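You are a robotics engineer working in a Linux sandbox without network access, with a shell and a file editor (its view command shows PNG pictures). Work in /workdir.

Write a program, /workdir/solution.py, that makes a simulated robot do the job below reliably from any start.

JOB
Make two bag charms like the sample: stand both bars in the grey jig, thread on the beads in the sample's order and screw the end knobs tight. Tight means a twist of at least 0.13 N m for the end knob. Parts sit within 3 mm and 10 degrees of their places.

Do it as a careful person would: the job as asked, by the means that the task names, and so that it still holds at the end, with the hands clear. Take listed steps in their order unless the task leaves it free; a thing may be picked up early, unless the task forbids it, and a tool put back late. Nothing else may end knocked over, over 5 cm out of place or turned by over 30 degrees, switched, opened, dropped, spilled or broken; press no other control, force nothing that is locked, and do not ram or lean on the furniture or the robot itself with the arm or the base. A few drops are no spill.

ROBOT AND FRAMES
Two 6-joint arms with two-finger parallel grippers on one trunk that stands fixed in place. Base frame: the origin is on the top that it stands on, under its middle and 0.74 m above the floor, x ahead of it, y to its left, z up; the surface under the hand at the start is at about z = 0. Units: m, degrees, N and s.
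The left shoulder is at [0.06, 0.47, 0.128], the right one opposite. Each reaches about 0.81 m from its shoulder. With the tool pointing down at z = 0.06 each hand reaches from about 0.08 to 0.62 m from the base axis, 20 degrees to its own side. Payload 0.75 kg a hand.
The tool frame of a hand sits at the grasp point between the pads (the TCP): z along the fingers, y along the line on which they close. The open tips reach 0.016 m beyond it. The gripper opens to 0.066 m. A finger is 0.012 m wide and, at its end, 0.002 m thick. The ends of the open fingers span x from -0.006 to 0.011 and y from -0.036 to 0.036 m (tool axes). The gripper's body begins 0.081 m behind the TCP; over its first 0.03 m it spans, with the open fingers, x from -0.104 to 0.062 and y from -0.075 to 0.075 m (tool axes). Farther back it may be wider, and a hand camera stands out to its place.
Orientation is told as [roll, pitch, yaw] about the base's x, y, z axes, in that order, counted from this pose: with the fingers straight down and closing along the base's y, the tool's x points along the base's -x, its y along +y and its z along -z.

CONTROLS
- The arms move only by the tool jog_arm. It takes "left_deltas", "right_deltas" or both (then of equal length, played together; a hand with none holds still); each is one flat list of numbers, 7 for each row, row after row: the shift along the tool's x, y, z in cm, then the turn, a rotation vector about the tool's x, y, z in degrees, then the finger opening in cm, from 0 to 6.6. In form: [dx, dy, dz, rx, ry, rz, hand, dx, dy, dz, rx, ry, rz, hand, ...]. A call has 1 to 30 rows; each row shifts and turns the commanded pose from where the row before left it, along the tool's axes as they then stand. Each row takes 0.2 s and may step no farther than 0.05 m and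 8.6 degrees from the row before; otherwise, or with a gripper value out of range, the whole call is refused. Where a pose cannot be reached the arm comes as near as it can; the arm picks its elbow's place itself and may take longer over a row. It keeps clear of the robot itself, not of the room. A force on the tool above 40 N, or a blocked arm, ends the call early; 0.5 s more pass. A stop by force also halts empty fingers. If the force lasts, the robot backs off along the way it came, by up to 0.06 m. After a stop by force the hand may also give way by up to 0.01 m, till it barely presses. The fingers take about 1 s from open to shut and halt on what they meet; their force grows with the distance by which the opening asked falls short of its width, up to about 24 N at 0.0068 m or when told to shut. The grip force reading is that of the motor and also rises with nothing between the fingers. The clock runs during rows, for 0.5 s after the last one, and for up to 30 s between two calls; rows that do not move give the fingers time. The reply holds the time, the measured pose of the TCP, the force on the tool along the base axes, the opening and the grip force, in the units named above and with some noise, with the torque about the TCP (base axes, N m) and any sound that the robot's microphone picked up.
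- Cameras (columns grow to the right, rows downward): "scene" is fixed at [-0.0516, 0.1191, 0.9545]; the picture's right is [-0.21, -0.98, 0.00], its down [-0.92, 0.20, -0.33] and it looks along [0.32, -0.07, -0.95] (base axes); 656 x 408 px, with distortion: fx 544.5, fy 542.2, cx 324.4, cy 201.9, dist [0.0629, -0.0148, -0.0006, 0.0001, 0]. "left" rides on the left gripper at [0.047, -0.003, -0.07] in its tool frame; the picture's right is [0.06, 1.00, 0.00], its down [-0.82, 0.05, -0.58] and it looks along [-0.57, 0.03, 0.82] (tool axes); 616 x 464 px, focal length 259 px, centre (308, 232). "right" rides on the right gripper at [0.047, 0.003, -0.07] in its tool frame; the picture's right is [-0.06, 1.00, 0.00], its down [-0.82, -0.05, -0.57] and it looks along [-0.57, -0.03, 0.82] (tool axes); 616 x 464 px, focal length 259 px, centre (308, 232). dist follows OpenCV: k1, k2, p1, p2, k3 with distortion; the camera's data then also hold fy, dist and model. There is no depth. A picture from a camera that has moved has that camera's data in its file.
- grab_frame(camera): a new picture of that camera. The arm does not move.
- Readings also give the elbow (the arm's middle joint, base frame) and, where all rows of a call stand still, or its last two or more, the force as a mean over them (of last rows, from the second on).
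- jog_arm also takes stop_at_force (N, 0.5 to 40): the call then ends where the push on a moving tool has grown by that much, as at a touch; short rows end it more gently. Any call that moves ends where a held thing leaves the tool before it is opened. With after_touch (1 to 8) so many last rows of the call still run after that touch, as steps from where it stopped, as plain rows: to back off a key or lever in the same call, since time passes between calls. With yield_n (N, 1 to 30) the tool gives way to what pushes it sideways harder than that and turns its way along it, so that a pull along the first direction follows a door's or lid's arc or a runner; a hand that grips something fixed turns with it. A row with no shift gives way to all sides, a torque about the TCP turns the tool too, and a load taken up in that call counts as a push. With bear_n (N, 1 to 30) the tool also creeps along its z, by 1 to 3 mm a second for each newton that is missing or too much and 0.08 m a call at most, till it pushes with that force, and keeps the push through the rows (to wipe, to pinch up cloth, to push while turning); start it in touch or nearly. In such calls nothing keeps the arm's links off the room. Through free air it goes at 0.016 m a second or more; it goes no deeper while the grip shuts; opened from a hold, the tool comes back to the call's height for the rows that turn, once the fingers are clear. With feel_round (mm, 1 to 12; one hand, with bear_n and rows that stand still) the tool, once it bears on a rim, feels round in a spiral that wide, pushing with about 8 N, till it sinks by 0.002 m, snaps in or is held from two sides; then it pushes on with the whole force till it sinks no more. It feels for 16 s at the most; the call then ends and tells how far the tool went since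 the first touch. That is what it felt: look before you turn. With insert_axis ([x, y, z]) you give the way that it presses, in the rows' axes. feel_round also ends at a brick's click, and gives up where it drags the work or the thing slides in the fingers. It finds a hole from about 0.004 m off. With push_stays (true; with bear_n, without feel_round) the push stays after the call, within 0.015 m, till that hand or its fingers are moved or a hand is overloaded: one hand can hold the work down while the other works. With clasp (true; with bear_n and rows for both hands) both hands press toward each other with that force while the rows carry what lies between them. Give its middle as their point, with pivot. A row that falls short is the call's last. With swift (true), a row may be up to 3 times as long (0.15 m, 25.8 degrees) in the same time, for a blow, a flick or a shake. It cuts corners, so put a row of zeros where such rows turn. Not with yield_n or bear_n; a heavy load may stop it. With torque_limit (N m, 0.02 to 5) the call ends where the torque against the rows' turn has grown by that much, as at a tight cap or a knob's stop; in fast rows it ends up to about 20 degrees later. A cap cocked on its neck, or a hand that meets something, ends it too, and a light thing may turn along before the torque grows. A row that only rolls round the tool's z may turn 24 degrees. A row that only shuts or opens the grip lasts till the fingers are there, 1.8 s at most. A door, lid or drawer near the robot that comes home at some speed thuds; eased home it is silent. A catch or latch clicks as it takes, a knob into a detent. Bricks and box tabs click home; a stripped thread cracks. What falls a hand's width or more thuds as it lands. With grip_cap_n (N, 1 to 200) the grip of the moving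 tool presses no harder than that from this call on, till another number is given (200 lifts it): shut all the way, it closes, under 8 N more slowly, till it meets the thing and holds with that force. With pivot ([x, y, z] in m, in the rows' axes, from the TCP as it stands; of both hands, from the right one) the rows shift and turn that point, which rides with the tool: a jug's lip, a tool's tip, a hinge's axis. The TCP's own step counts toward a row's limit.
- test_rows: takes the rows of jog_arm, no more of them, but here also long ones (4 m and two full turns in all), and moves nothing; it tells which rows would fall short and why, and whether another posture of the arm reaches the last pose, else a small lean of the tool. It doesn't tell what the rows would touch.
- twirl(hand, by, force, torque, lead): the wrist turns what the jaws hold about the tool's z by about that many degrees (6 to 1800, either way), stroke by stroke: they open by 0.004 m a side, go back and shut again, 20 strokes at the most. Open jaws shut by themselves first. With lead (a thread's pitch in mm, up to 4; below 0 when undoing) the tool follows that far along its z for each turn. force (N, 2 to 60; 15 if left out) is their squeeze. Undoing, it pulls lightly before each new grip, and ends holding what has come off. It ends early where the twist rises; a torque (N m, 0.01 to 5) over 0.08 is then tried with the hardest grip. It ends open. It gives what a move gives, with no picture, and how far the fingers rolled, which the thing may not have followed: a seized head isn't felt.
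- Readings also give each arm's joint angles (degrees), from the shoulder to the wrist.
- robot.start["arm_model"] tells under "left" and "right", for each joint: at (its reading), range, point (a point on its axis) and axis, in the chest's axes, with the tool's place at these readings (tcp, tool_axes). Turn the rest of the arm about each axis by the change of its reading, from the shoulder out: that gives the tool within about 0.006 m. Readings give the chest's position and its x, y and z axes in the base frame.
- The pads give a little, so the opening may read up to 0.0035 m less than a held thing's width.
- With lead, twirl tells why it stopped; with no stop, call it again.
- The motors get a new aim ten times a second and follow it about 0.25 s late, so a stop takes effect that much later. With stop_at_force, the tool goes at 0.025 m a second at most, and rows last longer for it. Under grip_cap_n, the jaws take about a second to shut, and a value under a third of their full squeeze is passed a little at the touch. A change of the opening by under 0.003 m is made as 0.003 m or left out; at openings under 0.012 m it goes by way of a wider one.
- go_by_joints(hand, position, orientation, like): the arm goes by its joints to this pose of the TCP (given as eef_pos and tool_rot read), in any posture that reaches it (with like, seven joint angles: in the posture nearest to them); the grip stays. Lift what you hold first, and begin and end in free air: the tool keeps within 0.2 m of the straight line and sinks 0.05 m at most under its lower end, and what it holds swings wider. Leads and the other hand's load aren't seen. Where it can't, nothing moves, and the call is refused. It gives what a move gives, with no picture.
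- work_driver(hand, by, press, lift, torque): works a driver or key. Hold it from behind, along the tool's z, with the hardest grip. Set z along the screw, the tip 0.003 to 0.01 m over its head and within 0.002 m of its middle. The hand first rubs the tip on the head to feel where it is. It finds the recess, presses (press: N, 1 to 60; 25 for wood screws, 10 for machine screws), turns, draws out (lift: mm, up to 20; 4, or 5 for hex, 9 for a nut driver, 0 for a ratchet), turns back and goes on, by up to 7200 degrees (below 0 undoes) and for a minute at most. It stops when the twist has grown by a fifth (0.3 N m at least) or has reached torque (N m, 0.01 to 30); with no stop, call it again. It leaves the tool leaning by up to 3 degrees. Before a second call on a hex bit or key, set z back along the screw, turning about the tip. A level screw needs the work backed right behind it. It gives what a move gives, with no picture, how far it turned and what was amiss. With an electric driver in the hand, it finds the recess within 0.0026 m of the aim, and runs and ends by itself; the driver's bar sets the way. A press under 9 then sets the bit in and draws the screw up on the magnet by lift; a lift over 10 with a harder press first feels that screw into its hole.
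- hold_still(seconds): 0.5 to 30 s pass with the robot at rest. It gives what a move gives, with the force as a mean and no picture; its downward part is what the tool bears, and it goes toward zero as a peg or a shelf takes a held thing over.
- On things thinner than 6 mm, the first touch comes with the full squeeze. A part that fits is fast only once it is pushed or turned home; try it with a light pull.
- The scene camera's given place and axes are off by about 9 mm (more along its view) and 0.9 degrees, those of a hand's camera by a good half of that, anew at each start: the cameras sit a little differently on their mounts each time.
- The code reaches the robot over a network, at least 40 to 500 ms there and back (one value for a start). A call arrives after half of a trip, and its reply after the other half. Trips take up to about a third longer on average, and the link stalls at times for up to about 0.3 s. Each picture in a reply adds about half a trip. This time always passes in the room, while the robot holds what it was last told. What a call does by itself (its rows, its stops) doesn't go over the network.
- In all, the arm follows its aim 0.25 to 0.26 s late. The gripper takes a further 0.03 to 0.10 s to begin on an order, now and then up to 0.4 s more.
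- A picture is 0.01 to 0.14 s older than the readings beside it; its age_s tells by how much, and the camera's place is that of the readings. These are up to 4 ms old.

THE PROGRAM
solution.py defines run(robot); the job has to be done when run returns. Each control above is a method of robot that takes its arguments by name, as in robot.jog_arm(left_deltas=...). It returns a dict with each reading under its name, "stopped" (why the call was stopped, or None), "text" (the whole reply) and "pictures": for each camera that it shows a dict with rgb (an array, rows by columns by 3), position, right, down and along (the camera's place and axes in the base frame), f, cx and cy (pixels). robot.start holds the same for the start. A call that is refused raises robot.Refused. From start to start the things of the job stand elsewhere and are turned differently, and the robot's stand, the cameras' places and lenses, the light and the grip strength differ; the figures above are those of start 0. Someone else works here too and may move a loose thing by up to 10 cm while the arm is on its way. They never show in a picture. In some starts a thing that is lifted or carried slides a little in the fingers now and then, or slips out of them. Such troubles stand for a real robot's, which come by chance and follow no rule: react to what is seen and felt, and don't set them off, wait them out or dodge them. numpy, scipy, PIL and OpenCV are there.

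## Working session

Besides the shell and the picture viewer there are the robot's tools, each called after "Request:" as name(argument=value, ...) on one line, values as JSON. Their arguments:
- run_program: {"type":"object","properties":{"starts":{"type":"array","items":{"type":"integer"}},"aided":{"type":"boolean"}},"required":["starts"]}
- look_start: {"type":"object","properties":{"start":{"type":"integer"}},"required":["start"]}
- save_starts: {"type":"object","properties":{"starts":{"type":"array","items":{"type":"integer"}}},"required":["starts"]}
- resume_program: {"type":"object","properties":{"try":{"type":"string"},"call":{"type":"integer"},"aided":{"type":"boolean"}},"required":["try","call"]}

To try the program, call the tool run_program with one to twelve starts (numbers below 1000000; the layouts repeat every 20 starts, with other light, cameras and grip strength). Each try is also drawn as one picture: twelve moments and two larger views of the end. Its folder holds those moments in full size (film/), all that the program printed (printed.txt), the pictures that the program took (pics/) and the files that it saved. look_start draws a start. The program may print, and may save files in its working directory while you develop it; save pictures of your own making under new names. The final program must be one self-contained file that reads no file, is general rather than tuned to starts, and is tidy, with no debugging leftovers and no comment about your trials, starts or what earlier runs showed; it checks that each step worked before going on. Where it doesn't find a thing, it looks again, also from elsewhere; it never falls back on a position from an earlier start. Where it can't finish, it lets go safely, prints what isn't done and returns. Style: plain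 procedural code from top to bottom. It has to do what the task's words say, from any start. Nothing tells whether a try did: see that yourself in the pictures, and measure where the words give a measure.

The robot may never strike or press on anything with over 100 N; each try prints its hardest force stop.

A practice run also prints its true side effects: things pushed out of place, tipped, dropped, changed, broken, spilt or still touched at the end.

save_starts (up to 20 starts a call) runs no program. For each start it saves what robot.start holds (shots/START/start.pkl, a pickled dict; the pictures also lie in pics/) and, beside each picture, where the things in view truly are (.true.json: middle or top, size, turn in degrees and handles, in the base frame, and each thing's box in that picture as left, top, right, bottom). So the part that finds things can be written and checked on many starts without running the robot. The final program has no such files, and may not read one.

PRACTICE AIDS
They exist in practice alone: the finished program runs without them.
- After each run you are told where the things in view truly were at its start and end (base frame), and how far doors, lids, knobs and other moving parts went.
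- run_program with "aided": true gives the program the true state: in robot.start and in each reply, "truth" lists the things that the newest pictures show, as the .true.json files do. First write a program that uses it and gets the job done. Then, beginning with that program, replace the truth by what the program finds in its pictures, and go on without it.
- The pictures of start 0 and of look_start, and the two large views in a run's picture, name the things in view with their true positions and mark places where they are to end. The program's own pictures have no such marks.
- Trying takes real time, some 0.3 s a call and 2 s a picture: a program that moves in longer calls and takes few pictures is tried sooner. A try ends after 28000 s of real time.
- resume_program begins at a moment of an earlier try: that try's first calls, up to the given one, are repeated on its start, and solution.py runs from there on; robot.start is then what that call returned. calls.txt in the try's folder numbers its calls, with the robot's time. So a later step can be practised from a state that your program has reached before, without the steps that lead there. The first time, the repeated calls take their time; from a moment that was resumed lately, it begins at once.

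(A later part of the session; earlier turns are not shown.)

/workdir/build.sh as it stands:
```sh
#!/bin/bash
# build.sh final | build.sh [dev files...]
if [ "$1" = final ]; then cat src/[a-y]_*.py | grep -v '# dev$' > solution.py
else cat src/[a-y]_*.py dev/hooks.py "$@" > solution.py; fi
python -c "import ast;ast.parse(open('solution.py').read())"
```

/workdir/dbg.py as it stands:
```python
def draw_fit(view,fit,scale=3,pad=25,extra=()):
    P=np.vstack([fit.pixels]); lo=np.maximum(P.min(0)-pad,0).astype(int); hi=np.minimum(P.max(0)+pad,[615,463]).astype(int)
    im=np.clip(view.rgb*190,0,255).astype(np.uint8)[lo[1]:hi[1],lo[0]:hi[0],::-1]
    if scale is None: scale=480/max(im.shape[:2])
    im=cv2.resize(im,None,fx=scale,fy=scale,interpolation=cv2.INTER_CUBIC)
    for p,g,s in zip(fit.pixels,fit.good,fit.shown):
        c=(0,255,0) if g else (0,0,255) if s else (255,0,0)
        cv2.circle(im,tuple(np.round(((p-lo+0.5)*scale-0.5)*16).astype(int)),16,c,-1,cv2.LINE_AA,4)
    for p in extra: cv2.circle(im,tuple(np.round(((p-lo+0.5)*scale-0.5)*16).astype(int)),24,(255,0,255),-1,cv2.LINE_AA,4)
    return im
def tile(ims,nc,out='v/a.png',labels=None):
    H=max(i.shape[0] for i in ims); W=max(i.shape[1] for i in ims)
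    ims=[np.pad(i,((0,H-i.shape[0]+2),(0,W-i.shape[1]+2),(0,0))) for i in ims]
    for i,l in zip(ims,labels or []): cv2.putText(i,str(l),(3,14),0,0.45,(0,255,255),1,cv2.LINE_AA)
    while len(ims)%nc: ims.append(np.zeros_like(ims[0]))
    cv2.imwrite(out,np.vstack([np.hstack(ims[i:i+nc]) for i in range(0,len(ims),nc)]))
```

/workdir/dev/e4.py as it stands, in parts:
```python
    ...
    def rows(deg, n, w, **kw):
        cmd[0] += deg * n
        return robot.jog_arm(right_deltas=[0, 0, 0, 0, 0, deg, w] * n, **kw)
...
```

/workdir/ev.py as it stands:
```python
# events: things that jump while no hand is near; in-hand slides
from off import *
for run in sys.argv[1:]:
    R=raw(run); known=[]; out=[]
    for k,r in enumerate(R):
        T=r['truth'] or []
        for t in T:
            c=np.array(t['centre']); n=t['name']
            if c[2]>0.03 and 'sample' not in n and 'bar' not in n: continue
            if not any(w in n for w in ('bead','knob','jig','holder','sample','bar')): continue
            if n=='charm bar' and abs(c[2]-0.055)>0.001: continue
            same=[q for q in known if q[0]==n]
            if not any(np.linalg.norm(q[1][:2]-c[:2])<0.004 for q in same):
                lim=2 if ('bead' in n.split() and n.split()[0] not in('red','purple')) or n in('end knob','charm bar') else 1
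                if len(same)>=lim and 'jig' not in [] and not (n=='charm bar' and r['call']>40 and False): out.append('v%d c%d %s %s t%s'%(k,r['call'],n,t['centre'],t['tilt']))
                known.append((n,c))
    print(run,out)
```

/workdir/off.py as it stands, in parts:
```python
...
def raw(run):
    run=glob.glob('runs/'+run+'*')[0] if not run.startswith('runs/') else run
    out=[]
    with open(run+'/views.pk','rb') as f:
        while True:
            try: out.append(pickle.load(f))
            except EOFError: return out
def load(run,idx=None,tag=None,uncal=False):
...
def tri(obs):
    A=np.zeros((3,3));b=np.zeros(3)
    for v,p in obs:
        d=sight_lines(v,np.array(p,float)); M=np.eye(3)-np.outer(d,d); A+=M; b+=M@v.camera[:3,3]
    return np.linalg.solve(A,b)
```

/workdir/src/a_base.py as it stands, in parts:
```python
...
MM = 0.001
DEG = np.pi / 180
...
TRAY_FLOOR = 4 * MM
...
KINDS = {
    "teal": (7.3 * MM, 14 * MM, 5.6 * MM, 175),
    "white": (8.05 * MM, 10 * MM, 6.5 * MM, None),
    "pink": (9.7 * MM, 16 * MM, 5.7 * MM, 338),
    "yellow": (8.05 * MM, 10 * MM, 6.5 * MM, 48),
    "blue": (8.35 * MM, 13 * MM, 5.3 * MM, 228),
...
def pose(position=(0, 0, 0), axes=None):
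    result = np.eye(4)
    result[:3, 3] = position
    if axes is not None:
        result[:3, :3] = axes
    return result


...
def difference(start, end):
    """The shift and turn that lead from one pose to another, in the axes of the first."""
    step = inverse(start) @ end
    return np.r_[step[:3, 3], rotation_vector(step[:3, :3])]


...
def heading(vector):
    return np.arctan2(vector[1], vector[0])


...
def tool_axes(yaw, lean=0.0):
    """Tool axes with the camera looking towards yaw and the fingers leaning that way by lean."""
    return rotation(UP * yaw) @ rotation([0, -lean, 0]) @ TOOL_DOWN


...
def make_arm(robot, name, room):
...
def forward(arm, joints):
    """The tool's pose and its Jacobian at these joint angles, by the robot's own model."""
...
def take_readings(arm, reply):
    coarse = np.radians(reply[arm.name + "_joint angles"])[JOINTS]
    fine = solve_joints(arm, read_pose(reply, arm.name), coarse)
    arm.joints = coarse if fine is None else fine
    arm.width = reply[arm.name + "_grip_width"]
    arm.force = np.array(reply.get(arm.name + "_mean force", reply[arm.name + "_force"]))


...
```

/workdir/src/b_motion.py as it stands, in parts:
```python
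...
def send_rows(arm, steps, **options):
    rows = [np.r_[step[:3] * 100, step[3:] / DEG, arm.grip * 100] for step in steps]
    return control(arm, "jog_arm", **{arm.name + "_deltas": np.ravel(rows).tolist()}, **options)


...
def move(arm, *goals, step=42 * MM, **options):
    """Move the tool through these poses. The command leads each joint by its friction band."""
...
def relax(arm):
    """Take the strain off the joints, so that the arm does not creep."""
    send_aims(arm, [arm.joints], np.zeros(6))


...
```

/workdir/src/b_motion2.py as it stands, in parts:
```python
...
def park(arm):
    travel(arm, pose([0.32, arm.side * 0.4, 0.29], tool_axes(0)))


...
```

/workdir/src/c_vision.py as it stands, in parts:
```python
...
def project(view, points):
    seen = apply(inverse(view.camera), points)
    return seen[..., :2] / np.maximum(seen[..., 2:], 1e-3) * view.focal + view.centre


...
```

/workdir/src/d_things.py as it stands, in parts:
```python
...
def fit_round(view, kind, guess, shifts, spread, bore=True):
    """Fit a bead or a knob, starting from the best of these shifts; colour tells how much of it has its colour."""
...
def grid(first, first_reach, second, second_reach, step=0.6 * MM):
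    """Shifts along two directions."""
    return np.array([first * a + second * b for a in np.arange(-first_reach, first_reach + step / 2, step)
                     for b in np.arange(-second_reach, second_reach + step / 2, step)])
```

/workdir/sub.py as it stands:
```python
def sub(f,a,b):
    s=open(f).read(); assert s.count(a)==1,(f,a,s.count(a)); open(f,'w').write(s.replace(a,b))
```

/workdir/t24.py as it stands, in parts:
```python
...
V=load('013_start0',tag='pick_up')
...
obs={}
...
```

```bash
cd /workdir && cat > t46.py <<'E'
from off import *
def picks(run):
    R=raw(run); G=[]; cur=[]
    for k,r in enumerate(R):
        if r['tag'].endswith('pick_up') and not r['arm']['holding']: cur.append(k)
        else:
            if len(cur)>=2: G.append(cur[-3:])
            cur=[]
    if len(cur)>=2: G.append(cur[-3:])
    return G
def target(v):
    return min(v.job.loose,key=lambda t:np.linalg.norm(t.pose[:2,3]-v.tool[:2,3]))
if __name__=='__main__':
  for run in sys.argv[1:]:
    G=picks(run); V=load(run,sum(G,[])); out=[]
    for g in G:
        t=target(V[g[-1]]); obs=[]; zs=[]; sc=[]
        for k in g:
            v=V[k]; f=fit_round(v,t.kind,t.pose,grid(np.eye(3)[0],4*MM,np.eye(3)[1],4*MM),np.r_[5*MM,5*MM,5*MM,[.01*DEG]*3])
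            f=fit_round(v,t.kind,f.pose,np.zeros((1,3)),np.r_[5*MM,5*MM,5*MM,[.01*DEG]*3])
            obs.append((v,project(v,f.pose[:3,3]))); zs.append(f.pose[2,3]); sc.append(f.score)
        z0=KINDS[t.kind][1]/2+(0 if t.kind=='knob' else TRAY_FLOOR)
        out.append('%s(%.0f,%.0f) size %s par %.1f s%.2f'%(t.kind[:2],*t.pose[:2,3]/MM,((np.array(zs)-z0)/MM).round(1),(tri(obs)[2]-z0)/MM,min(sc)))
    print(run); print('  '+'\n  '.join(out))
E
python t46.py 034_start33 034_start34 034_start32 034_start31 032_start5 | cut -c1-100
```

```text
034_start33
  te(271,232) size [-0.2 -3.3 -2.8] par 1.4 s0.59
034_start34
  te(462,186) size [-3.1 -1.6  0.7] par 2.0 s0.64
  wh(448,98) size [3.8 4. ] par 3.8 s0.73
  wh(448,98) size [4.6 4.3 4.2] par 4.8 s0.75
  wh(407,145) size [4.8 4. ] par 1.3 s0.79
  wh(448,99) size [4.3 4.1 4.5] par 3.2 s0.73
  wh(405,146) size [4.1 4.7] par 3.9 s0.75
034_start32
  te(238,195) size [-0.9 -1.4] par -0.2 s0.84
  te(209,251) size [-1.2 -2. ] par -0.7 s0.77
  te(239,196) size [-0.6 -1.3 -1.2] par -0.4 s0.75
  wh(182,168) size [-0.7 -1.3 -1.2] par -0.9 s0.75
  wh(213,109) size [-0.7 -1.   1.2] par -1.8 s0.55
  wh(182,168) size [-0.6 -1.2  0.8] par -2.4 s0.65
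  wh(207,250) size [ 0.   0.  -4.2] par 7.6 s0.00
  wh(191,158) size [ 0.1 -1.3 -0.6] par -0.0 s0.73
  wh(190,151) size [-0.1 -1.2  0.4] par -3.2 s0.47
  wh(213,101) size [-0.2 -0.7 -0.6] par -0.7 s0.77
  wh(191,150) size [ 0.1 -0.8 -1.2] par -3.4 s0.50
  wh(217,98) size [ 0.3 -0.1 -0.8] par -0.9 s0.84
  wh(190,150) size [ 0.  -0.8  2. ] par -2.5 s0.65
  te(209,248) size [-3.7 -2.8  0. ] par -2.0 s0.59
  wh(191,149) size [ 0.1 -0.1 -0.3] par -1.2 s0.82
  pi(172,124) size [-0.6 -0.7 -0.2] par -0.7 s0.84
  ye(128,137) size [ 0.1 -0.  -0.1] par -0.2 s0.73
  ye(165,261) size [-0.4 -0.4 -0.6] par -1.1 s0.86
  bl(228,152) size [-1.  -3.5 -0.9] par -1.5 s0.55
  kn(197,-287) size [-3.9 -1.9 -0.2] par -0.0 s0.75
  kn(242,-169) size [-2.3 -1.1 -1.7] par -1.1 s0.75
034_start31
  te(331,310) size [ 5.4 -0.7 -1.8] par -0.6 s0.73
  wh(316,224) size [-0.1  0.   0.6] par 1.4 s0.88
  pi(271,232) size [0.2 1.3 1.4] par 2.1 s0.91
  ye(226,240) size [0.6 0.3 0.9] par -1.6 s0.88
  bl(324,267) size [-2.7 -1.8 -3.2] par 0.1 s0.59
  te(294,359) size [-0.6 -0.2  1. ] par -0.0 s0.68
  wh(278,274) size [-0.7 -0.6  0.1] par 1.2 s0.91
  wh(278,275) size [-0.7 -0.6 -0.4] par -1.7 s0.89
  pi(240,326) size [-0.9 -0.4  0.1] par 0.8 s0.91
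  ye(247,367) size [-1.6 -0.9 -0.9] par -3.1 s0.86
  bl(233,283) size [-3.1 -3.8 -3.8] par -0.7 s0.75
  kn(364,56) size [-3.7 -1.8 -1.1] par -1.2 s0.70
  kn(304,-187) size [-4.8  0.2  2. ] par 1.7 s0.68
032_start5
  te(317,182) size [-0.9 -1.7 -1.2] par 1.2 s0.62
  wh(339,100) size [1.5 1.5 1.7] par 0.3 s0.77
  pi(294,88) size [-0.2  0.9  1.2] par 0.9 s0.68
  ye(250,76) size [ 1.5  0.6 -0.1] par 0.7 s0.75
  bl(328,142) size [-1.9 -1.4 -2.3] par 0.5 s0.61
  bl(238,118) size [-5.5 -4.3] par 0.5 s0.89
  bl(327,142) size [-4.1 -2.   1.8] par -0.6 s0.71
  te(261,212) size [-2.5 -5. ] par -1.3 s0.71
  te(261,213) size [-1.7 -5.3 -3.8] par 5.0 s0.66
  wh(283,130) size [0.1 0.7 1. ] par -0.3 s0.64
  pi(227,160) size [-0.4  0.5  0.8] par -1.0 s0.88
  ye(217,201) size [3.4 1.1 1.2] par 2.6 s0.68
  bl(238,118) size [-4.9 -5.1] par -3.7 s0.70
  bl(238,118) size [-4.3 -5.1 -0.7] par 0.5 s0.61
  kn(398,-187) size [-1.6 -1.7 -1.2] par 0.2 s0.62
```

```bash
cd /workdir && grep -h " dq " runs/034_start{33,34,32,31}/printed.txt | cut -c1-200; grep -n "DROPPED\|lying\|MISSED\|SLID\|THREADED\|held ??" runs/034_start{28,32}/printed.txt | cut -c1-250 | cut -d/ -f3-
```

```text
[23 39s v10] right dq [-0.22 -0.28  0.09  4.16  1.92 -4.45] cam [-0.39 -3.88  2.45] [ 0.05  0.48 -0.14] base [ 0.06 -0.02  1.96] [ 0.19 -0.15 -0.  ]
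[64 112s v30] left dq [-0.21 -0.37  0.41  0.44  0.11 -0.37] cam [-0.45  0.9   9.22] [-0.1  -0.12 -0.03] base [-13.65   4.88   1.65] [-0.25  0.17  0.75]
[23 38s v10] right dq [ 0.    0.07 -0.33 -0.29  1.14  0.06] cam [ -0.67   7.02 -15.36] [-0.25  0.25  0.19] base [-0.    0.    0.03] [ 0.22 -0.02  0.  ]
[56 101s v26] left dq [ 1.61 -0.09 -0.71 -3.68 -0.47  1.8 ] cam [-4.68 -0.42  0.73] [ 0.26 -0.14 -0.23] base [-2.12 -1.09 -0.97] [0.31 0.24 0.08]
[29 43s v13] right dq [-0.04  0.05 -0.15  2.17  0.69 -1.81] cam [ 1.48 -0.31  8.25] [-0.2   0.2  -0.08] base [ 0.02 -0.01  0.95] [0.03 0.13 0.  ]
[64 99s v30] left dq [-0.75 -0.13  0.01  1.86  0.65 -2.72] cam [ 1.48 -0.79 10.14] [ 0.58 -0.42 -0.02] base [-5.32  3.74 -0.62] [-0.06  0.05  0.32]
[23 34s v10] right dq [-0.14 -0.04 -0.6   2.74 -0.95 -3.97] cam [-4.45 -1.03 -0.22] [ 0.05  0.29 -0.17] base [ 0.04 -0.01  2.54] [ 0.24  0.15 -0.  ]
[56 95s v26] left dq [ 0.6  -0.13 -0.28 -2.73 -0.64 -0.1 ] cam [ 3.07  1.89 -4.73] [ 0.21 -0.02 -0.05] base [-4.96  2.26 -0.65] [0.05 0.45 0.26]
printed.txt:48:[141 216s v45] THREADED teal 0.93
printed.txt:68:[166 242s v51] THREADED white 1.00
printed.txt:86:[190 274s v56] DROPPED at [215.01 -64.42 113.68] 20 ['persist', 'thread_bead', 'set_on_bar', 'move', 'send_aims', 'send_rows', 'control'] left joints allow a turn about the tool's z of: [170.0, -170.0] | heard: thud | 
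printed.txt:87:[193 277s v56]   lying: []
printed.txt:102:[211 297s v61] MISSED
printed.txt:112:[221 306s v62] MISSED
printed.txt:126:[239 324s v64] THREADED pink 0.93
printed.txt:146:[265 351s v70] THREADED yellow 1.00
printed.txt:166:[291 379s v76] THREADED blue 0.80
printed.txt:186:[319 410s v82] THREADED teal 0.87
printed.txt:206:[345 437s v88] THREADED white 1.00
printed.txt:63:[176 231s v61] THREADED teal 1.00
printed.txt:69:[185 240s v64] DROPPED at [215.06 127.15  62.13] 21 ['persist', 'thread_bead', 'fetch', 'pick_up', 'move', 'send_aims', 'send_rows', 'control'] left joints allow a turn about the tool's z of: [90.0, -250.0]
printed.txt:70:[188 243s v64]   lying: []
printed.txt:86:[217 281s v75] DROPPED at [168.63 171.56  63.31] 21 ['persist', 'thread_bead', 'fetch', 'pick_up', 'move', 'send_aims', 'send_rows', 'control'] left joints allow a turn about the tool's z of: [290.0, -60.0]
printed.txt:87:[220 284s v75]   lying: []
printed.txt:93:[231 298s v79] DROPPED at [189.31 180.27  64.2 ] 21 ['persist', 'thread_bead', 'fetch', 'pick_up', 'move', 'send_aims', 'send_rows', 'control'] left joints allow a turn about the tool's z of: [90.0, -260.0]
printed.txt:94:[234 301s v79]   lying: []
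printed.txt:102:[248 322s v84] DROPPED at [215.26 120.56  64.21] 21 ['persist', 'thread_bead', 'fetch', 'pick_up', 'move', 'send_aims', 'send_rows', 'control'] left joints allow a turn about the tool's z of: [90.0, -250.0]
printed.txt:103:[251 324s v84]   lying: []
printed.txt:109:[262 334s v87] DROPPED at [193.11 170.4   63.69] 21 ['persist', 'thread_bead', 'fetch', 'pick_up', 'move', 'send_aims', 'send_rows', 'control'] left joints allow a turn about the tool's z of: [90.0, -260.0]
printed.txt:110:[265 337s v87]   lying: []
printed.txt:121:[286 368s v95] DROPPED at [205.32 108.97  63.64] 21 ['persist', 'thread_bead', 'fetch', 'pick_up', 'move', 'send_aims', 'send_rows', 'control'] left joints allow a turn about the tool's z of: [260.0, -90.0]
printed.txt:122:[289 370s v95]   lying: []
printed.txt:133:[310 401s v103] DROPPED at [219.69 109.78  61.82] 21 ['persist', 'thread_bead', 'fetch', 'pick_up', 'move', 'send_aims', 'send_rows', 'control'] left joints allow a turn about the tool's z of: [80.0, -260.0]
printed.txt:134:[313 404s v103]   lying: []
printed.txt:145:[334 436s v111] DROPPED at [206.6  100.9   63.75] 21 ['persist', 'thread_bead', 'fetch', 'pick_up', 'move', 'send_aims', 'send_rows', 'control'] left joints allow a turn about the tool's z of: [250.0, -90.0]
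printed.txt:146:[337 439s v111]   lying: []
printed.txt:166:[367 466s v117] THREADED teal 0.87
printed.txt:186:[396 497s v124] THREADED white 1.00
printed.txt:206:[421 519s v130] THREADED pink 0.80
printed.txt:231:[459 555s v140] THREADED yellow 1.00
printed.txt:251:[484 578s v146] THREADED blue 0.87
```

```bash
cd /workdir && cat > t47.py <<'E'
from t46 import *
ims=[];L=[]
for run,kinds in (('034_start33',['teal']),('034_start31',['blue','knob']),('032_start5',['blue','teal']),('034_start32',['knob'])):
    G=picks(run); V=load(run,sum(G,[])); seen=set()
    for g in G:
        t=target(V[g[-1]])
        if t.kind not in kinds or t.kind in seen or len(g)<3: continue
        seen.add(t.kind)
        for k in (g[0],g[2]):
            v=V[k]; f=fit_round(v,t.kind,t.pose,grid(np.eye(3)[0],4*MM,np.eye(3)[1],4*MM),np.r_[5*MM,5*MM,5*MM,[.01*DEG]*3])
            im=draw_fit(v,f,None,12); ims.append(cv2.resize(im,None,fx=.62,fy=.62,interpolation=cv2.INTER_AREA)); L.append('%s %d %.2f'%(run[-2:],k,f.score))
tile(ims,4,labels=L)
E
python t47.py
```

```text
(no output)
```

View /workdir/v/a.png

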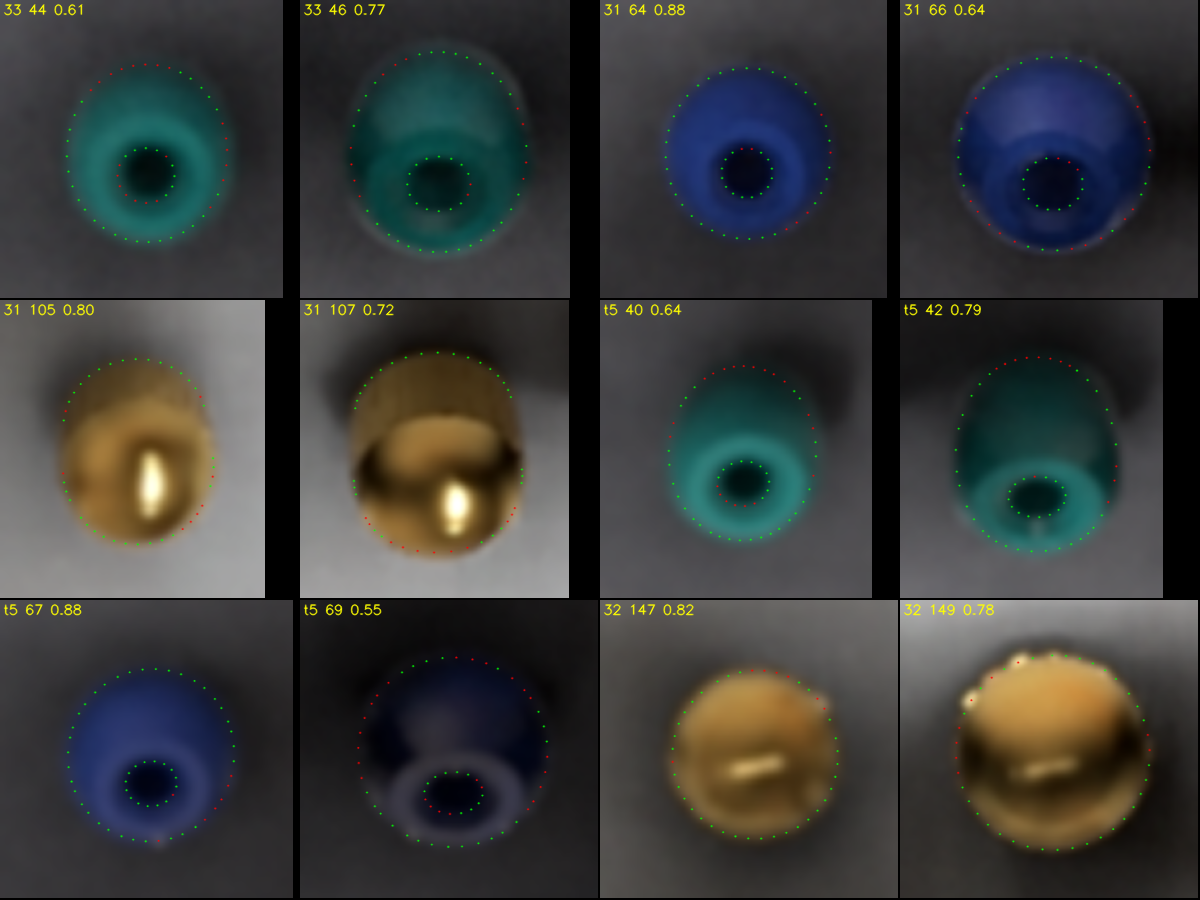

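```bash
cd /workdir && sed -n 69,125p runs/034_start28/printed.txt | cut -c1-190 | grep -v "bar shows\|  jig"; python ev.py 034_start{28,29,30,31,32,25}
```

```text
[166 242s v51]   chose cost 1.61 room 12 {'yaw': 37, 'lean': 12}
[168 249s v52]    pink fit 0.75 c1.00 s0.86 [-0.63 -0.29 -0.  ] true [326, 110, 12] tilt 0
[170 250s v53]    pink fit 0.96 c1.00 s0.82 [ 0.19  0.1  -0.01] true [326, 110, 12] tilt 0
[173 254s v53]  grasp miss out/side/up [-0.33  0.22 -0.78] rot [-0.1  0.1  0.6] Fz -0.3 w 31.5
[174 254s v54]    pink fit 0.88 c1.00 s0.75 [-0.2  -0.41 -0.01] true [326, 110, 12] tilt 0
[177 257s v55]   held 0.86 c0.99 s0.71 w 17.7 [-0.56  0.   12.27] [0.6  0.13 0.57] fit [ 1.84  0.16 -0.75  0.72] true-tool [ -9.  10. -11.] tilt 2
[181 265s v56]   held 0.91 c0.99 s0.79 w 17.7 [-1.27  0.13 11.83] [ 0.05 -0.1   0.05] fit [ 2.08 -0.04 -2.1  -0.33] true-tool [-10.  -1. -13.] tilt 1
[181 265s v56]   tip 0.78 [0.4 0.4 0. ]
[181 265s v56]   AIM [-5e-05, -0.00328, 0.04012] yaw -74
[186 270s v56]  over miss out/side/up [ 0.94 -1.38  3.43] rot [-0.1 -0.3 -0.1] Fz -3.4 w 17.7
[187 271s v56]  on -1 miss out/side/up [ 0.1  -1.04  0.52] rot [-0.1 -0.1 -0.1] Fz 5.6 w 17.7
[188 272s v56]  on 2 miss out/side/up [ 0.66 -0.9   3.53] rot [-0.1 -0.3 -0.1] Fz 8.4 w 17.7
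[189 273s v56]  on 5 miss out/side/up [ 1.36 -0.62  2.73] rot [-0.  -0.6  0.1] Fz 10.3 w 16.5
   [call 190 stopped: stopped in row 1 (left hand): the held thing left the tool; the commanded pose is now the measured one]
   [call 190 heard: thud]
[190 274s v56] DROPPED at [215.01 -64.42 113.68] 20 ['persist', 'thread_bead', 'set_on_bar', 'move', 'send_aims', 'send_rows', 'control'] left joints allow a turn about the tool's z of: [170
[193 277s v56]   lying: []
[193 277s v56]   chose cost 1.47 room 10 {'yaw': -63, 'lean': 12}
[195 281s v57]    pink fit 0.88 c1.00 s0.86 [ 0.09  0.26 -0.01] true [291, 201, 12] tilt 0
[197 282s v58]    pink fit 0.79 c1.00 s0.82 [-0.3   0.65 -0.01] true [291, 201, 12] tilt 0
[199 284s v58]  grasp miss out/side/up [ 0.87  0.28 -0.4 ] rot [-0.  -0.2  0.2] Fz 4.8 w 33.0
[200 284s v59]    pink fit 0.73 c0.99 s0.76 [ 0.04 -0.3  -0.01] true [291, 201, 12] tilt 0
[203 287s v60]   held 0.77 c0.99 s0.72 w 17.9 [ 1.14  0.   11.96] [ 0.14 -0.01  0.13] fit [ 1.27  0.02 -1.11  0.29] true-tool [-14.   4. -11.] tilt 0
[207 293s v61]   held 0.89 c1.00 s0.81 w 17.9 [ 0.97 -0.01 11.86] [-0.05 -0.   -0.04] fit [ 1.71  0.06 -1.98  1.35] true-tool [-10.   1. -14.] tilt 0
[207 293s v61]   tip 0.75 [0.4 0.2 0. ]
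[207 293s v61]   AIM [-0.00037, -0.00303, 0.0373] yaw -74
[209 295s v61]  over miss out/side/up [-0.75  0.26 -0.89] rot [-0.1  0.1 -0.1] Fz 2.4 w 17.9
[210 296s v61]  on -1 miss out/side/up [-0.91 -0.24 -3.69] rot [-0.  -0.   0.1] Fz 2.9 w 17.9
[211 297s v61]  on 2 miss out/side/up [ 0.56 -0.27  6.01] rot [-0.  -0.2  0.2] Fz -2.9 w 17.9
[211 297s v61] MISSED
[215 300s v62]   held 0.89 c0.99 s0.82 w 17.9 [ 1.02 -0.02 11.89] [ 0.01 -0.02  0.01] fit [ 1.79  0.04 -1.97  1.32] true-tool [-10.   1. -14.] tilt 0
[215 300s v62]   tip 0.79 [0.2 0.2 0. ]
[215 300s v62]   AIM [0.00073, -0.00403, 0.03774] yaw -74
[218 304s v62]  over miss out/side/up [-0.03  0.24 -1.68] rot [-0.  -0.1  0.1] Fz -1.5 w 17.9
[219 304s v62]  on -1 miss out/side/up [0.41 0.31 2.14] rot [-0.1 -0.2  0. ] Fz 2.1 w 17.9
[220 306s v62]  on 2 miss out/side/up [2.21 0.35 3.35] rot [-0.1 -0.7  0. ] Fz 8.1 w 17.9
[221 306s v62]  on 5 miss out/side/up [ 1.49 -0.27  6.23] rot [ 0.  -0.7 -0.1] Fz 10.9 w 17.9
[221 306s v62] MISSED
[226 311s v63]   held 0.88 c1.00 s0.79 w 17.9 [ 1.01 -0.04 11.89] [0.   0.01 0.  ] fit [ 1.71  0.07 -1.89  1.25] true-tool [-10.   1. -13.] tilt 0
[226 311s v63]   tip 0.77 [0.4 0.2 0. ]
[226 311s v63]   AIM [-0.00085, -0.00507, 0.0375] yaw -74
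[230 315s v63]  over miss out/side/up [-0.46  0.04  0.52] rot [ 0.1 -0.   0. ] Fz 1.8 w 17.9
[231 316s v63]  on -1 miss out/side/up [-0.67 -0.32  0.92] rot [ 0.1 -0.   0.1] Fz 3.8 w 17.9
[232 317s v63]  on 2 miss out/side/up [-0.32  0.82  0.16] rot [-0.2 -0.  -0.3] Fz 0.7 w 17.9
[233 318s v63]  on 5 miss out/side/up [-0.12  0.12  2.04] rot [ 0.  -0.2  0.2] Fz 3.8 w 17.9
[234 319s v63]  on 8 miss out/side/up [0.94 0.19 2.03] rot [ 0.1 -0.4  0.2] Fz 3.8 w 17.9
[235 320s v63]  on 13 miss out/side/up [-0.58  0.34 -0.85] rot [-0.1 -0.  -0.2] Fz 0.0 w 17.9
[236 321s v63]  on 20 miss out/side/up [-0.45  0.1   1.63] rot [-0.   0.4  0.1] Fz 2.5 w 17.9
034_start28 ['v35 c97 bar holder [0.215, -0.217, 0.011] t0', 'v57 c195 pink bead [0.231, -0.136, 0.008] t0']
034_start29 []
034_start30 []
034_start31 []
034_start32 ['v65 c190 white bead [0.221, 0.105, 0.009] t0', 'v76 c222 white bead [0.195, 0.164, 0.009] t0', 'v80 c236 white bead [0.197, 0.155, 0.009] t0', 'v85 c253 white bead [0.22, 0.097, 0.009] t0', 'v88 c267 white bead [0.195, 0.148, 0.009] t0', 'v96 c291 white bead [0.223, 0.094, 0.009] t0', 'v104 c315 white bead [0.222, 0.089, 0.009] t0', 'v112 c339 white bead [0.225, 0.086, 0.009] t0']
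034_start25 []
```

```bash
cd /workdir && cat > dev/e8.py <<'E'

def run(robot):
    room = {}; out = []
    for name in ('left', 'right'):
        arm = make_arm(robot, name, room)
        if name == 'right': take_readings(arm, last)
        for place in ([0.25, 0.28, 0.2], [0.3, 0.1, 0.2], [0.25, -0.02, 0.2]):
            p = np.array(place) * [1, arm.side, 1]
            if name == 'left' and place[1] > 0.2:
                other = make_arm(robot, 'right', room); park(other)
            if name == 'right' and place[1] > 0.2:
                arm = other
            goal = pose(p, tool_axes(heading(p - arm.points[1])))
            move(arm, goal); relax(arm)
            q0 = arm.joints.copy(); cmd = q0 + arm.lead; rows = []
            for d in np.radians([2, 1.6, 1.2, .9, .6, .3, 0, -.3, -.6, -1, -1.5, -2, -1.6, -1.2, -.9, -.6, -.3, 0, .3, .6, 1, 1.5, 2, -2, 2, -2, 0]):
                new = q0 + d * np.array([1, 1, -1, 1, 1, 1])
                last = send_rows(arm, [difference(forward(arm, cmd)[0], forward(arm, new)[0]) ]); cmd = new
                rows.append(np.r_[new - q0, arm.joints - q0, arm.force])
            arm.lead = cmd - arm.joints
            out.append((name, place, q0, np.array(rows)))
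        park(arm)
    pickle.dump(out, open('loops.pk', 'wb'))
E
./build.sh dev/e8.py
```

```text
(no output)
```

Request:
run_program(starts=[31,28,25], aided=true)

```text
start 31: the program crashed; ended at 74 s after 85 calls; force stops 0; side effects: none; picture: runs/035_start31/film.png
truly, at the start (base frame, m): beading jig middle [0.233, 0.047, 0.012], turned -34.0 degrees; charm bar middle [0.215, -0.09, 0.055], turned -74.0 degrees; teal bead middle [0.331, 0.303, 0.011], turned 80.0 degrees; white bead middle [0.316, 0.218, 0.009], turned 80.0 degrees; pink bead middle [0.241, 0.319, 0.012], turned 80.0 degrees; yellow bead middle [0.226, 0.235, 0.009], turned 80.0 degrees; blue bead middle [0.233, 0.277, 0.011], turned 80.0 degrees; charm bar middle [0.228, -0.138, 0.055], turned -74.0 degrees; teal bead middle [0.294, 0.354, 0.011], turned 80.0 degrees; white bead middle [0.279, 0.269, 0.009], turned 80.0 degrees; pink bead middle [0.271, 0.227, 0.012], turned 80.0 degrees; yellow bead middle [0.248, 0.362, 0.009], turned 80.0 degrees; blue bead middle [0.324, 0.261, 0.011], turned 80.0 degrees; end knob middle [0.362, 0.05, 0.008], turned 63.0 degrees; end knob middle [0.299, -0.194, 0.008], turned 66.0 degrees; rack side middle [0.312, -0.425, 0.085], turned -90.0 degrees
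truly, at the end (base frame, m): beading jig middle [0.233, 0.047, 0.012], turned -34.0 degrees; charm bar middle [0.215, -0.09, 0.055], turned -74.0 degrees; teal bead middle [0.331, 0.303, 0.011], turned 80.0 degrees; white bead middle [0.316, 0.218, 0.009], turned 80.0 degrees; pink bead middle [0.241, 0.319, 0.012], turned 80.0 degrees; yellow bead middle [0.226, 0.235, 0.009], turned 80.0 degrees; blue bead middle [0.233, 0.277, 0.011], turned 80.0 degrees; charm bar middle [0.228, -0.138, 0.055], turned -74.0 degrees; teal bead middle [0.294, 0.354, 0.011], turned 80.0 degrees; white bead middle [0.279, 0.269, 0.009], turned 80.0 degrees; pink bead middle [0.271, 0.227, 0.012], turned 80.0 degrees; yellow bead middle [0.248, 0.362, 0.009], turned 80.0 degrees; blue bead middle [0.324, 0.261, 0.011], turned 80.0 degrees; end knob middle [0.362, 0.05, 0.008], turned 63.0 degrees; end knob middle [0.299, -0.194, 0.008], turned 66.0 degrees; bar holder middle [0.222, -0.114, 0.011], turned -74.0 degrees
Traceback (most recent call last):
  File "solution.py", line 1665, in run
    last = send_rows(arm, [difference(forward(arm, cmd)[0], forward(arm, new)[0]) ]); cmd = new
  File "solution.py", line 247, in send_rows
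    return control(arm, "jog_arm", **{arm.name + "_deltas": np.ravel(rows).tolist()}, **options)
  File "solution.py", line 237, in control
    reply = getattr(arm.robot, name)(**arguments)
Refused: row 1 steps farther than a row can; nothing moved

start 28: the program crashed; ended at 89 s after 85 calls; force stops 0; side effects: none; picture: runs/035_start28/film.png
truly, at the start (base frame, m): beading jig middle [0.177, -0.043, 0.012], turned -37.0 degrees; charm bar middle [0.204, -0.192, 0.055], turned -59.0 degrees; teal bead middle [0.382, 0.19, 0.011], turned 83.0 degrees; white bead middle [0.372, 0.104, 0.009], turned 83.0 degrees; pink bead middle [0.291, 0.201, 0.012], turned 83.0 degrees; yellow bead middle [0.281, 0.115, 0.009], turned 83.0 degrees; blue bead middle [0.286, 0.158, 0.011], turned 83.0 degrees; charm bar middle [0.23, -0.235, 0.055], turned -59.0 degrees; teal bead middle [0.342, 0.238, 0.011], turned 83.0 degrees; white bead middle [0.332, 0.152, 0.009], turned 83.0 degrees; pink bead middle [0.327, 0.11, 0.012], turned 83.0 degrees; yellow bead middle [0.296, 0.243, 0.009], turned 83.0 degrees; blue bead middle [0.377, 0.147, 0.011], turned 83.0 degrees; end knob middle [0.305, -0.096, 0.008], turned 77.0 degrees; end knob middle [0.404, -0.153, 0.008], turned 100.0 degrees; sample charm middle [0.38, -0.031, 0.075], turned -67.0 degrees
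truly, at the end (base frame, m): beading jig middle [0.177, -0.043, 0.012], turned -37.0 degrees; charm bar middle [0.204, -0.192, 0.055], turned -59.0 degrees; teal bead middle [0.382, 0.19, 0.011], turned 83.0 degrees; white bead middle [0.372, 0.104, 0.009], turned 83.0 degrees; pink bead middle [0.291, 0.201, 0.012], turned 83.0 degrees; yellow bead middle [0.281, 0.115, 0.009], turned 83.0 degrees; blue bead middle [0.286, 0.158, 0.011], turned 83.0 degrees; charm bar middle [0.23, -0.235, 0.055], turned -59.0 degrees; teal bead middle [0.342, 0.238, 0.011], turned 83.0 degrees; white bead middle [0.332, 0.152, 0.009], turned 83.0 degrees; pink bead middle [0.327, 0.11, 0.012], turned 83.0 degrees; yellow bead middle [0.296, 0.243, 0.009], turned 83.0 degrees; blue bead middle [0.377, 0.147, 0.011], turned 83.0 degrees; end knob middle [0.305, -0.096, 0.008], turned 77.0 degrees; end knob middle [0.404, -0.153, 0.008], turned 100.0 degrees; sample charm middle [0.38, -0.031, 0.075], turned -67.0 degrees
Traceback (most recent call last):
  File "solution.py", line 1665, in run
    last = send_rows(arm, [difference(forward(arm, cmd)[0], forward(arm, new)[0]) ]); cmd = new
  File "solution.py", line 247, in send_rows
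    return control(arm, "jog_arm", **{arm.name + "_deltas": np.ravel(rows).tolist()}, **options)
  File "solution.py", line 237, in control
    reply = getattr(arm.robot, name)(**arguments)
Refused: row 1 steps farther than a row can; nothing moved

start 25: the program crashed; ended at 82 s after 85 calls; force stops 0; side effects: none; picture: runs/035_start25/film.png
truly, at the start (base frame, m): beading jig middle [0.159, -0.07, 0.012], turned -74.0 degrees; charm bar middle [0.27, -0.13, 0.055], turned -108.0 degrees; teal bead middle [0.307, 0.182, 0.011], turned 105.0 degrees; white bead middle [0.33, 0.099, 0.009], turned 105.0 degrees; pink bead middle [0.219, 0.158, 0.012], turned 105.0 degrees; yellow bead middle [0.241, 0.075, 0.009], turned 105.0 degrees; blue bead middle [0.23, 0.117, 0.011], turned 105.0 degrees; charm bar middle [0.255, -0.178, 0.055], turned -108.0 degrees; teal bead middle [0.252, 0.212, 0.011], turned 105.0 degrees; white bead middle [0.274, 0.129, 0.009], turned 105.0 degrees; pink bead middle [0.286, 0.087, 0.012], turned 105.0 degrees; yellow bead middle [0.207, 0.2, 0.009], turned 105.0 degrees; blue bead middle [0.319, 0.141, 0.011], turned 105.0 degrees; end knob middle [0.456, -0.053, 0.008], turned 30.0 degrees; end knob middle [0.391, -0.187, 0.008], turned -110.0 degrees; sample charm middle [0.385, -0.046, 0.075], turned -81.0 degrees
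truly, at the end (base frame, m): beading jig middle [0.159, -0.07, 0.012], turned -74.0 degrees; charm bar middle [0.27, -0.13, 0.055], turned -108.0 degrees; teal bead middle [0.307, 0.182, 0.011], turned 105.0 degrees; white bead middle [0.33, 0.099, 0.009], turned 105.0 degrees; pink bead middle [0.219, 0.158, 0.012], turned 105.0 degrees; yellow bead middle [0.241, 0.075, 0.009], turned 105.0 degrees; blue bead middle [0.23, 0.117, 0.011], turned 105.0 degrees; charm bar middle [0.255, -0.178, 0.055], turned -108.0 degrees; teal bead middle [0.252, 0.212, 0.011], turned 105.0 degrees; white bead middle [0.274, 0.129, 0.009], turned 105.0 degrees; pink bead middle [0.286, 0.087, 0.012], turned 105.0 degrees; yellow bead middle [0.207, 0.2, 0.009], turned 105.0 degrees; blue bead middle [0.319, 0.141, 0.011], turned 105.0 degrees; end knob middle [0.456, -0.053, 0.008], turned 30.0 degrees; end knob middle [0.391, -0.187, 0.008], turned -110.0 degrees; bar holder middle [0.262, -0.154, 0.011], turned -108.0 degrees
Traceback (most recent call last):
  File "solution.py", line 1665, in run
    last = send_rows(arm, [difference(forward(arm, cmd)[0], forward(arm, new)[0]) ]); cmd = new
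  File "solution.py", line 247, in send_rows
    return control(arm, "jog_arm", **{arm.name + "_deltas": np.ravel(rows).tolist()}, **options)
  File "solution.py", line 237, in control
    reply = getattr(arm.robot, name)(**arguments)
Refused: row 1 steps farther than a row can; nothing moved
```

```bash
cd /workdir && sed -i 's/1, 1.5, 2, -2, 2, -2, 0\]/1, 1.5, 2, 0, -1.5, 1, -1.5, 0]/' dev/e8.py && sed -i 's/^    pickle.dump(out.*/    pickle.dump(out, open("loops.pk", "wb"))/' dev/e8.py && python - <<'E'
from sub import sub
sub('dev/e8.py',"last = send_rows(arm, [difference(forward(arm, cmd)[0], forward(arm, new)[0]) ]); cmd = new","F = [forward(arm, q)[0] for q in (cmd, (cmd + new) / 2, new)]; last = send_rows(arm, [difference(*F[:2]), difference(*F[1:])]); cmd = new")
E
./build.sh dev/e8.py
```

```text
(no output)
```

Request:
run_program(starts=[31,28], aided=true)

```text
start 31: the program ran to its end; ended at 197 s after 183 calls; force stops 0; side effects: none; picture: runs/036_start31/film.png
truly, at the start (base frame, m): beading jig middle [0.233, 0.047, 0.012], turned -34.0 degrees; charm bar middle [0.215, -0.09, 0.055], turned -74.0 degrees; teal bead middle [0.331, 0.303, 0.011], turned 80.0 degrees; white bead middle [0.316, 0.218, 0.009], turned 80.0 degrees; pink bead middle [0.241, 0.319, 0.012], turned 80.0 degrees; yellow bead middle [0.226, 0.235, 0.009], turned 80.0 degrees; blue bead middle [0.233, 0.277, 0.011], turned 80.0 degrees; charm bar middle [0.228, -0.138, 0.055], turned -74.0 degrees; teal bead middle [0.294, 0.354, 0.011], turned 80.0 degrees; white bead middle [0.279, 0.269, 0.009], turned 80.0 degrees; pink bead middle [0.271, 0.227, 0.012], turned 80.0 degrees; yellow bead middle [0.248, 0.362, 0.009], turned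 80.0 degrees; blue bead middle [0.324, 0.261, 0.011], turned 80.0 degrees; end knob middle [0.362, 0.05, 0.008], turned 63.0 degrees; end knob middle [0.299, -0.194, 0.008], turned 66.0 degrees; rack side middle [0.312, -0.425, 0.085], turned -90.0 degrees
truly, at the end (base frame, m): beading jig middle [0.233, 0.047, 0.012], turned -34.0 degrees; charm bar middle [0.215, -0.09, 0.055], turned -74.0 degrees; teal bead middle [0.331, 0.303, 0.011], turned 80.0 degrees; white bead middle [0.316, 0.218, 0.009], turned 80.0 degrees; pink bead middle [0.241, 0.319, 0.012], turned 80.0 degrees; yellow bead middle [0.226, 0.235, 0.009], turned 80.0 degrees; blue bead middle [0.233, 0.277, 0.011], turned 80.0 degrees; charm bar middle [0.228, -0.138, 0.055], turned -74.0 degrees; teal bead middle [0.294, 0.354, 0.011], turned 80.0 degrees; white bead middle [0.279, 0.269, 0.009], turned 80.0 degrees; pink bead middle [0.271, 0.227, 0.012], turned 80.0 degrees; yellow bead middle [0.248, 0.362, 0.009], turned 80.0 degrees; blue bead middle [0.324, 0.261, 0.011], turned 80.0 degrees; end knob middle [0.362, 0.05, 0.008], turned 63.0 degrees; end knob middle [0.299, -0.194, 0.008], turned 66.0 degrees; rack side middle [0.312, -0.425, 0.085], turned -90.0 degrees

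start 28: the program ran to its end; ended at 229 s after 183 calls; force stops 0; side effects: none; picture: runs/036_start28/film.png
truly, at the start (base frame, m): beading jig middle [0.177, -0.043, 0.012], turned -37.0 degrees; charm bar middle [0.204, -0.192, 0.055], turned -59.0 degrees; teal bead middle [0.382, 0.19, 0.011], turned 83.0 degrees; white bead middle [0.372, 0.104, 0.009], turned 83.0 degrees; pink bead middle [0.291, 0.201, 0.012], turned 83.0 degrees; yellow bead middle [0.281, 0.115, 0.009], turned 83.0 degrees; blue bead middle [0.286, 0.158, 0.011], turned 83.0 degrees; charm bar middle [0.23, -0.235, 0.055], turned -59.0 degrees; teal bead middle [0.342, 0.238, 0.011], turned 83.0 degrees; white bead middle [0.332, 0.152, 0.009], turned 83.0 degrees; pink bead middle [0.327, 0.11, 0.012], turned 83.0 degrees; yellow bead middle [0.296, 0.243, 0.009], turned 83.0 degrees; blue bead middle [0.377, 0.147, 0.011], turned 83.0 degrees; end knob middle [0.305, -0.096, 0.008], turned 77.0 degrees; end knob middle [0.404, -0.153, 0.008], turned 100.0 degrees; sample charm middle [0.38, -0.031, 0.075], turned -67.0 degrees
truly, at the end (base frame, m): beading jig middle [0.177, -0.043, 0.012], turned -37.0 degrees; charm bar middle [0.204, -0.192, 0.055], turned -59.0 degrees; teal bead middle [0.382, 0.19, 0.011], turned 83.0 degrees; white bead middle [0.372, 0.104, 0.009], turned 83.0 degrees; pink bead middle [0.291, 0.201, 0.012], turned 83.0 degrees; yellow bead middle [0.281, 0.115, 0.009], turned 83.0 degrees; blue bead middle [0.286, 0.158, 0.011], turned 83.0 degrees; charm bar middle [0.23, -0.235, 0.055], turned -59.0 degrees; teal bead middle [0.342, 0.238, 0.011], turned 83.0 degrees; white bead middle [0.332, 0.152, 0.009],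 turned 83.0 degrees; pink bead middle [0.327, 0.11, 0.012], turned 83.0 degrees; yellow bead middle [0.296, 0.243, 0.009], turned 83.0 degrees; blue bead middle [0.377, 0.147, 0.011], turned 83.0 degrees; end knob middle [0.305, -0.096, 0.008], turned 77.0 degrees; end knob middle [0.404, -0.153, 0.008], turned 100.0 degrees; rack side middle [0.312, -0.455, 0.085], turned -90.0 degrees
```

```bash
cd /workdir && cat > t48.py <<'E'
import pickle,numpy as np
np.set_printoptions(suppress=True,precision=2,linewidth=250)
for s in (31,28):
    for name,place,q0,r in pickle.load(open(f'runs/036_start{s}/loops.pk','rb')):
        e=np.degrees(r[:,:6]-r[:,6:12])*[1,1,-1,1,1,1]
        dn=e[9:12].mean(0); up=e[20:23].mean(0)
        print(s,name,np.degrees(q0[1:3]).round(),'band',(up-dn)/2, 'big', (e[25]-e[26])[1:3]/2)
        if s==31 and name=='right' and place[1]!=0.1:
            print('   q2',np.degrees(r[:,7])); print('   e2',e[:,1]); print('   e3',e[:,2]); print('   Fz',r[:,14])
E
python t48.py
```

```text
31 left [-16. 113.] band [0.   0.45 0.5  0.37 0.3  0.04] big [0.42 0.39]
31 left [16. 74.] band [ 0.06  0.77  0.43  0.29  0.25 -0.02] big [0.62 0.28]
31 left [40. 34.] band [0.09 0.89 0.4  0.28 0.28 0.12] big [1.06 0.7 ]
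31 right [-16. 114.] band [ 0.09  0.6   0.56  0.25  0.34 -0.11] big [0.52 0.5 ]
   q2 [ 1.91  1.88  1.88  1.83  1.48  1.13  0.72  0.39  0.29 -0.08 -0.56 -1.1  -1.22 -1.21 -1.14 -0.87 -0.63 -0.34  0.16  0.51  0.78  1.08  1.83  0.86 -0.86  0.71 -0.75 -0.34]
   e2 [ 0.09 -0.28 -0.68 -0.93 -0.88 -0.83 -0.72 -0.69 -0.89 -0.92 -0.94 -0.9  -0.38  0.01  0.24  0.27  0.33  0.34  0.14  0.09  0.22  0.42  0.17 -0.86 -0.64  0.29 -0.75  0.34]
   e3 [ 0.21 -0.22 -0.57 -0.62 -0.59 -0.53 -0.56 -0.5  -0.72 -0.67 -0.77 -0.62 -0.17  0.21  0.29  0.37  0.37  0.45  0.37  0.41  0.38  0.57  0.32 -0.72 -0.69  0.25 -0.75  0.38]
   Fz [-3.9  0.9  3.3  2.2  2.9  3.1  2.6  3.3  1.8  1.8  2.3  3.2 -0.8 -3.7 -3.9 -3.9 -2.4 -3.7 -4.5 -4.2 -4.  -3.6 -4.9  3.7  3.3 -4.9  4.1 -4.8]
31 right [17. 73.] band [ 0.11  0.74  0.32  0.38  0.14 -0.05] big [0.98 0.67]
31 right [40. 34.] band [0.11 1.07 0.56 0.2  0.37 0.1 ] big [0.92 0.27]
   q2 [ 1.39  1.09  1.28  1.2   1.2   1.07  0.52  0.46 -0.19 -0.1  -0.59 -1.26 -1.39 -1.5  -1.43 -1.49 -1.36 -1.35 -0.8  -0.52 -0.33  0.28  0.66  0.35 -1.08 -0.43 -1.09 -1.05]
   e2 [ 0.61  0.51 -0.08 -0.3  -0.6  -0.77 -0.52 -0.76 -0.41 -0.9  -0.91 -0.74 -0.21  0.3   0.53  0.89  1.06  1.35  1.1   1.12  1.33  1.22  1.34 -0.35 -0.42  1.43 -0.41  1.05]
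   e3 [ 0.25  0.25  0.24 -0.06 -0.34  0.12  0.73  0.4   0.89  0.22  0.11  0.36  1.27  1.65  1.78  1.32  1.44  1.49  0.97  0.87  1.42  1.25  1.39  1.02  0.71  1.33  0.8   1.76]
   Fz [-7.3  1.4 -5.9 -0.6  1.3  7.2  6.9 -5.2  6.7 -4.1  3.6  4.2  7.5  5.2 -2.3 -5.3  3.  -0.8 -6.4 -0.9 -5.6 -6.8 -6.2  2.3  6.4 -4.7  7.8 -0.7]
28 left [-17. 113.] band [0.18 0.47 0.36 0.23 0.23 0.09] big [0.51 0.53]
28 left [17. 73.] band [ 0.08  0.76  0.41  0.26  0.18 -0.01] big [0.96 0.52]
28 left [40. 36.] band [ 0.03  0.68 -0.12  0.39 -0.16  0.08] big [ 0.64 -0.05]
28 right [-16. 113.] band [0.15 0.44 0.37 0.19 0.11 0.21] big [0.39 0.29]
28 right [16. 74.] band [ 0.12  0.74  0.42  0.24  0.28 -0.03] big [0.76 0.15]
28 right [40. 34.] band [ 0.11  0.29 -0.64  0.32 -0.42  0.09] big [0.62 0.06]
```

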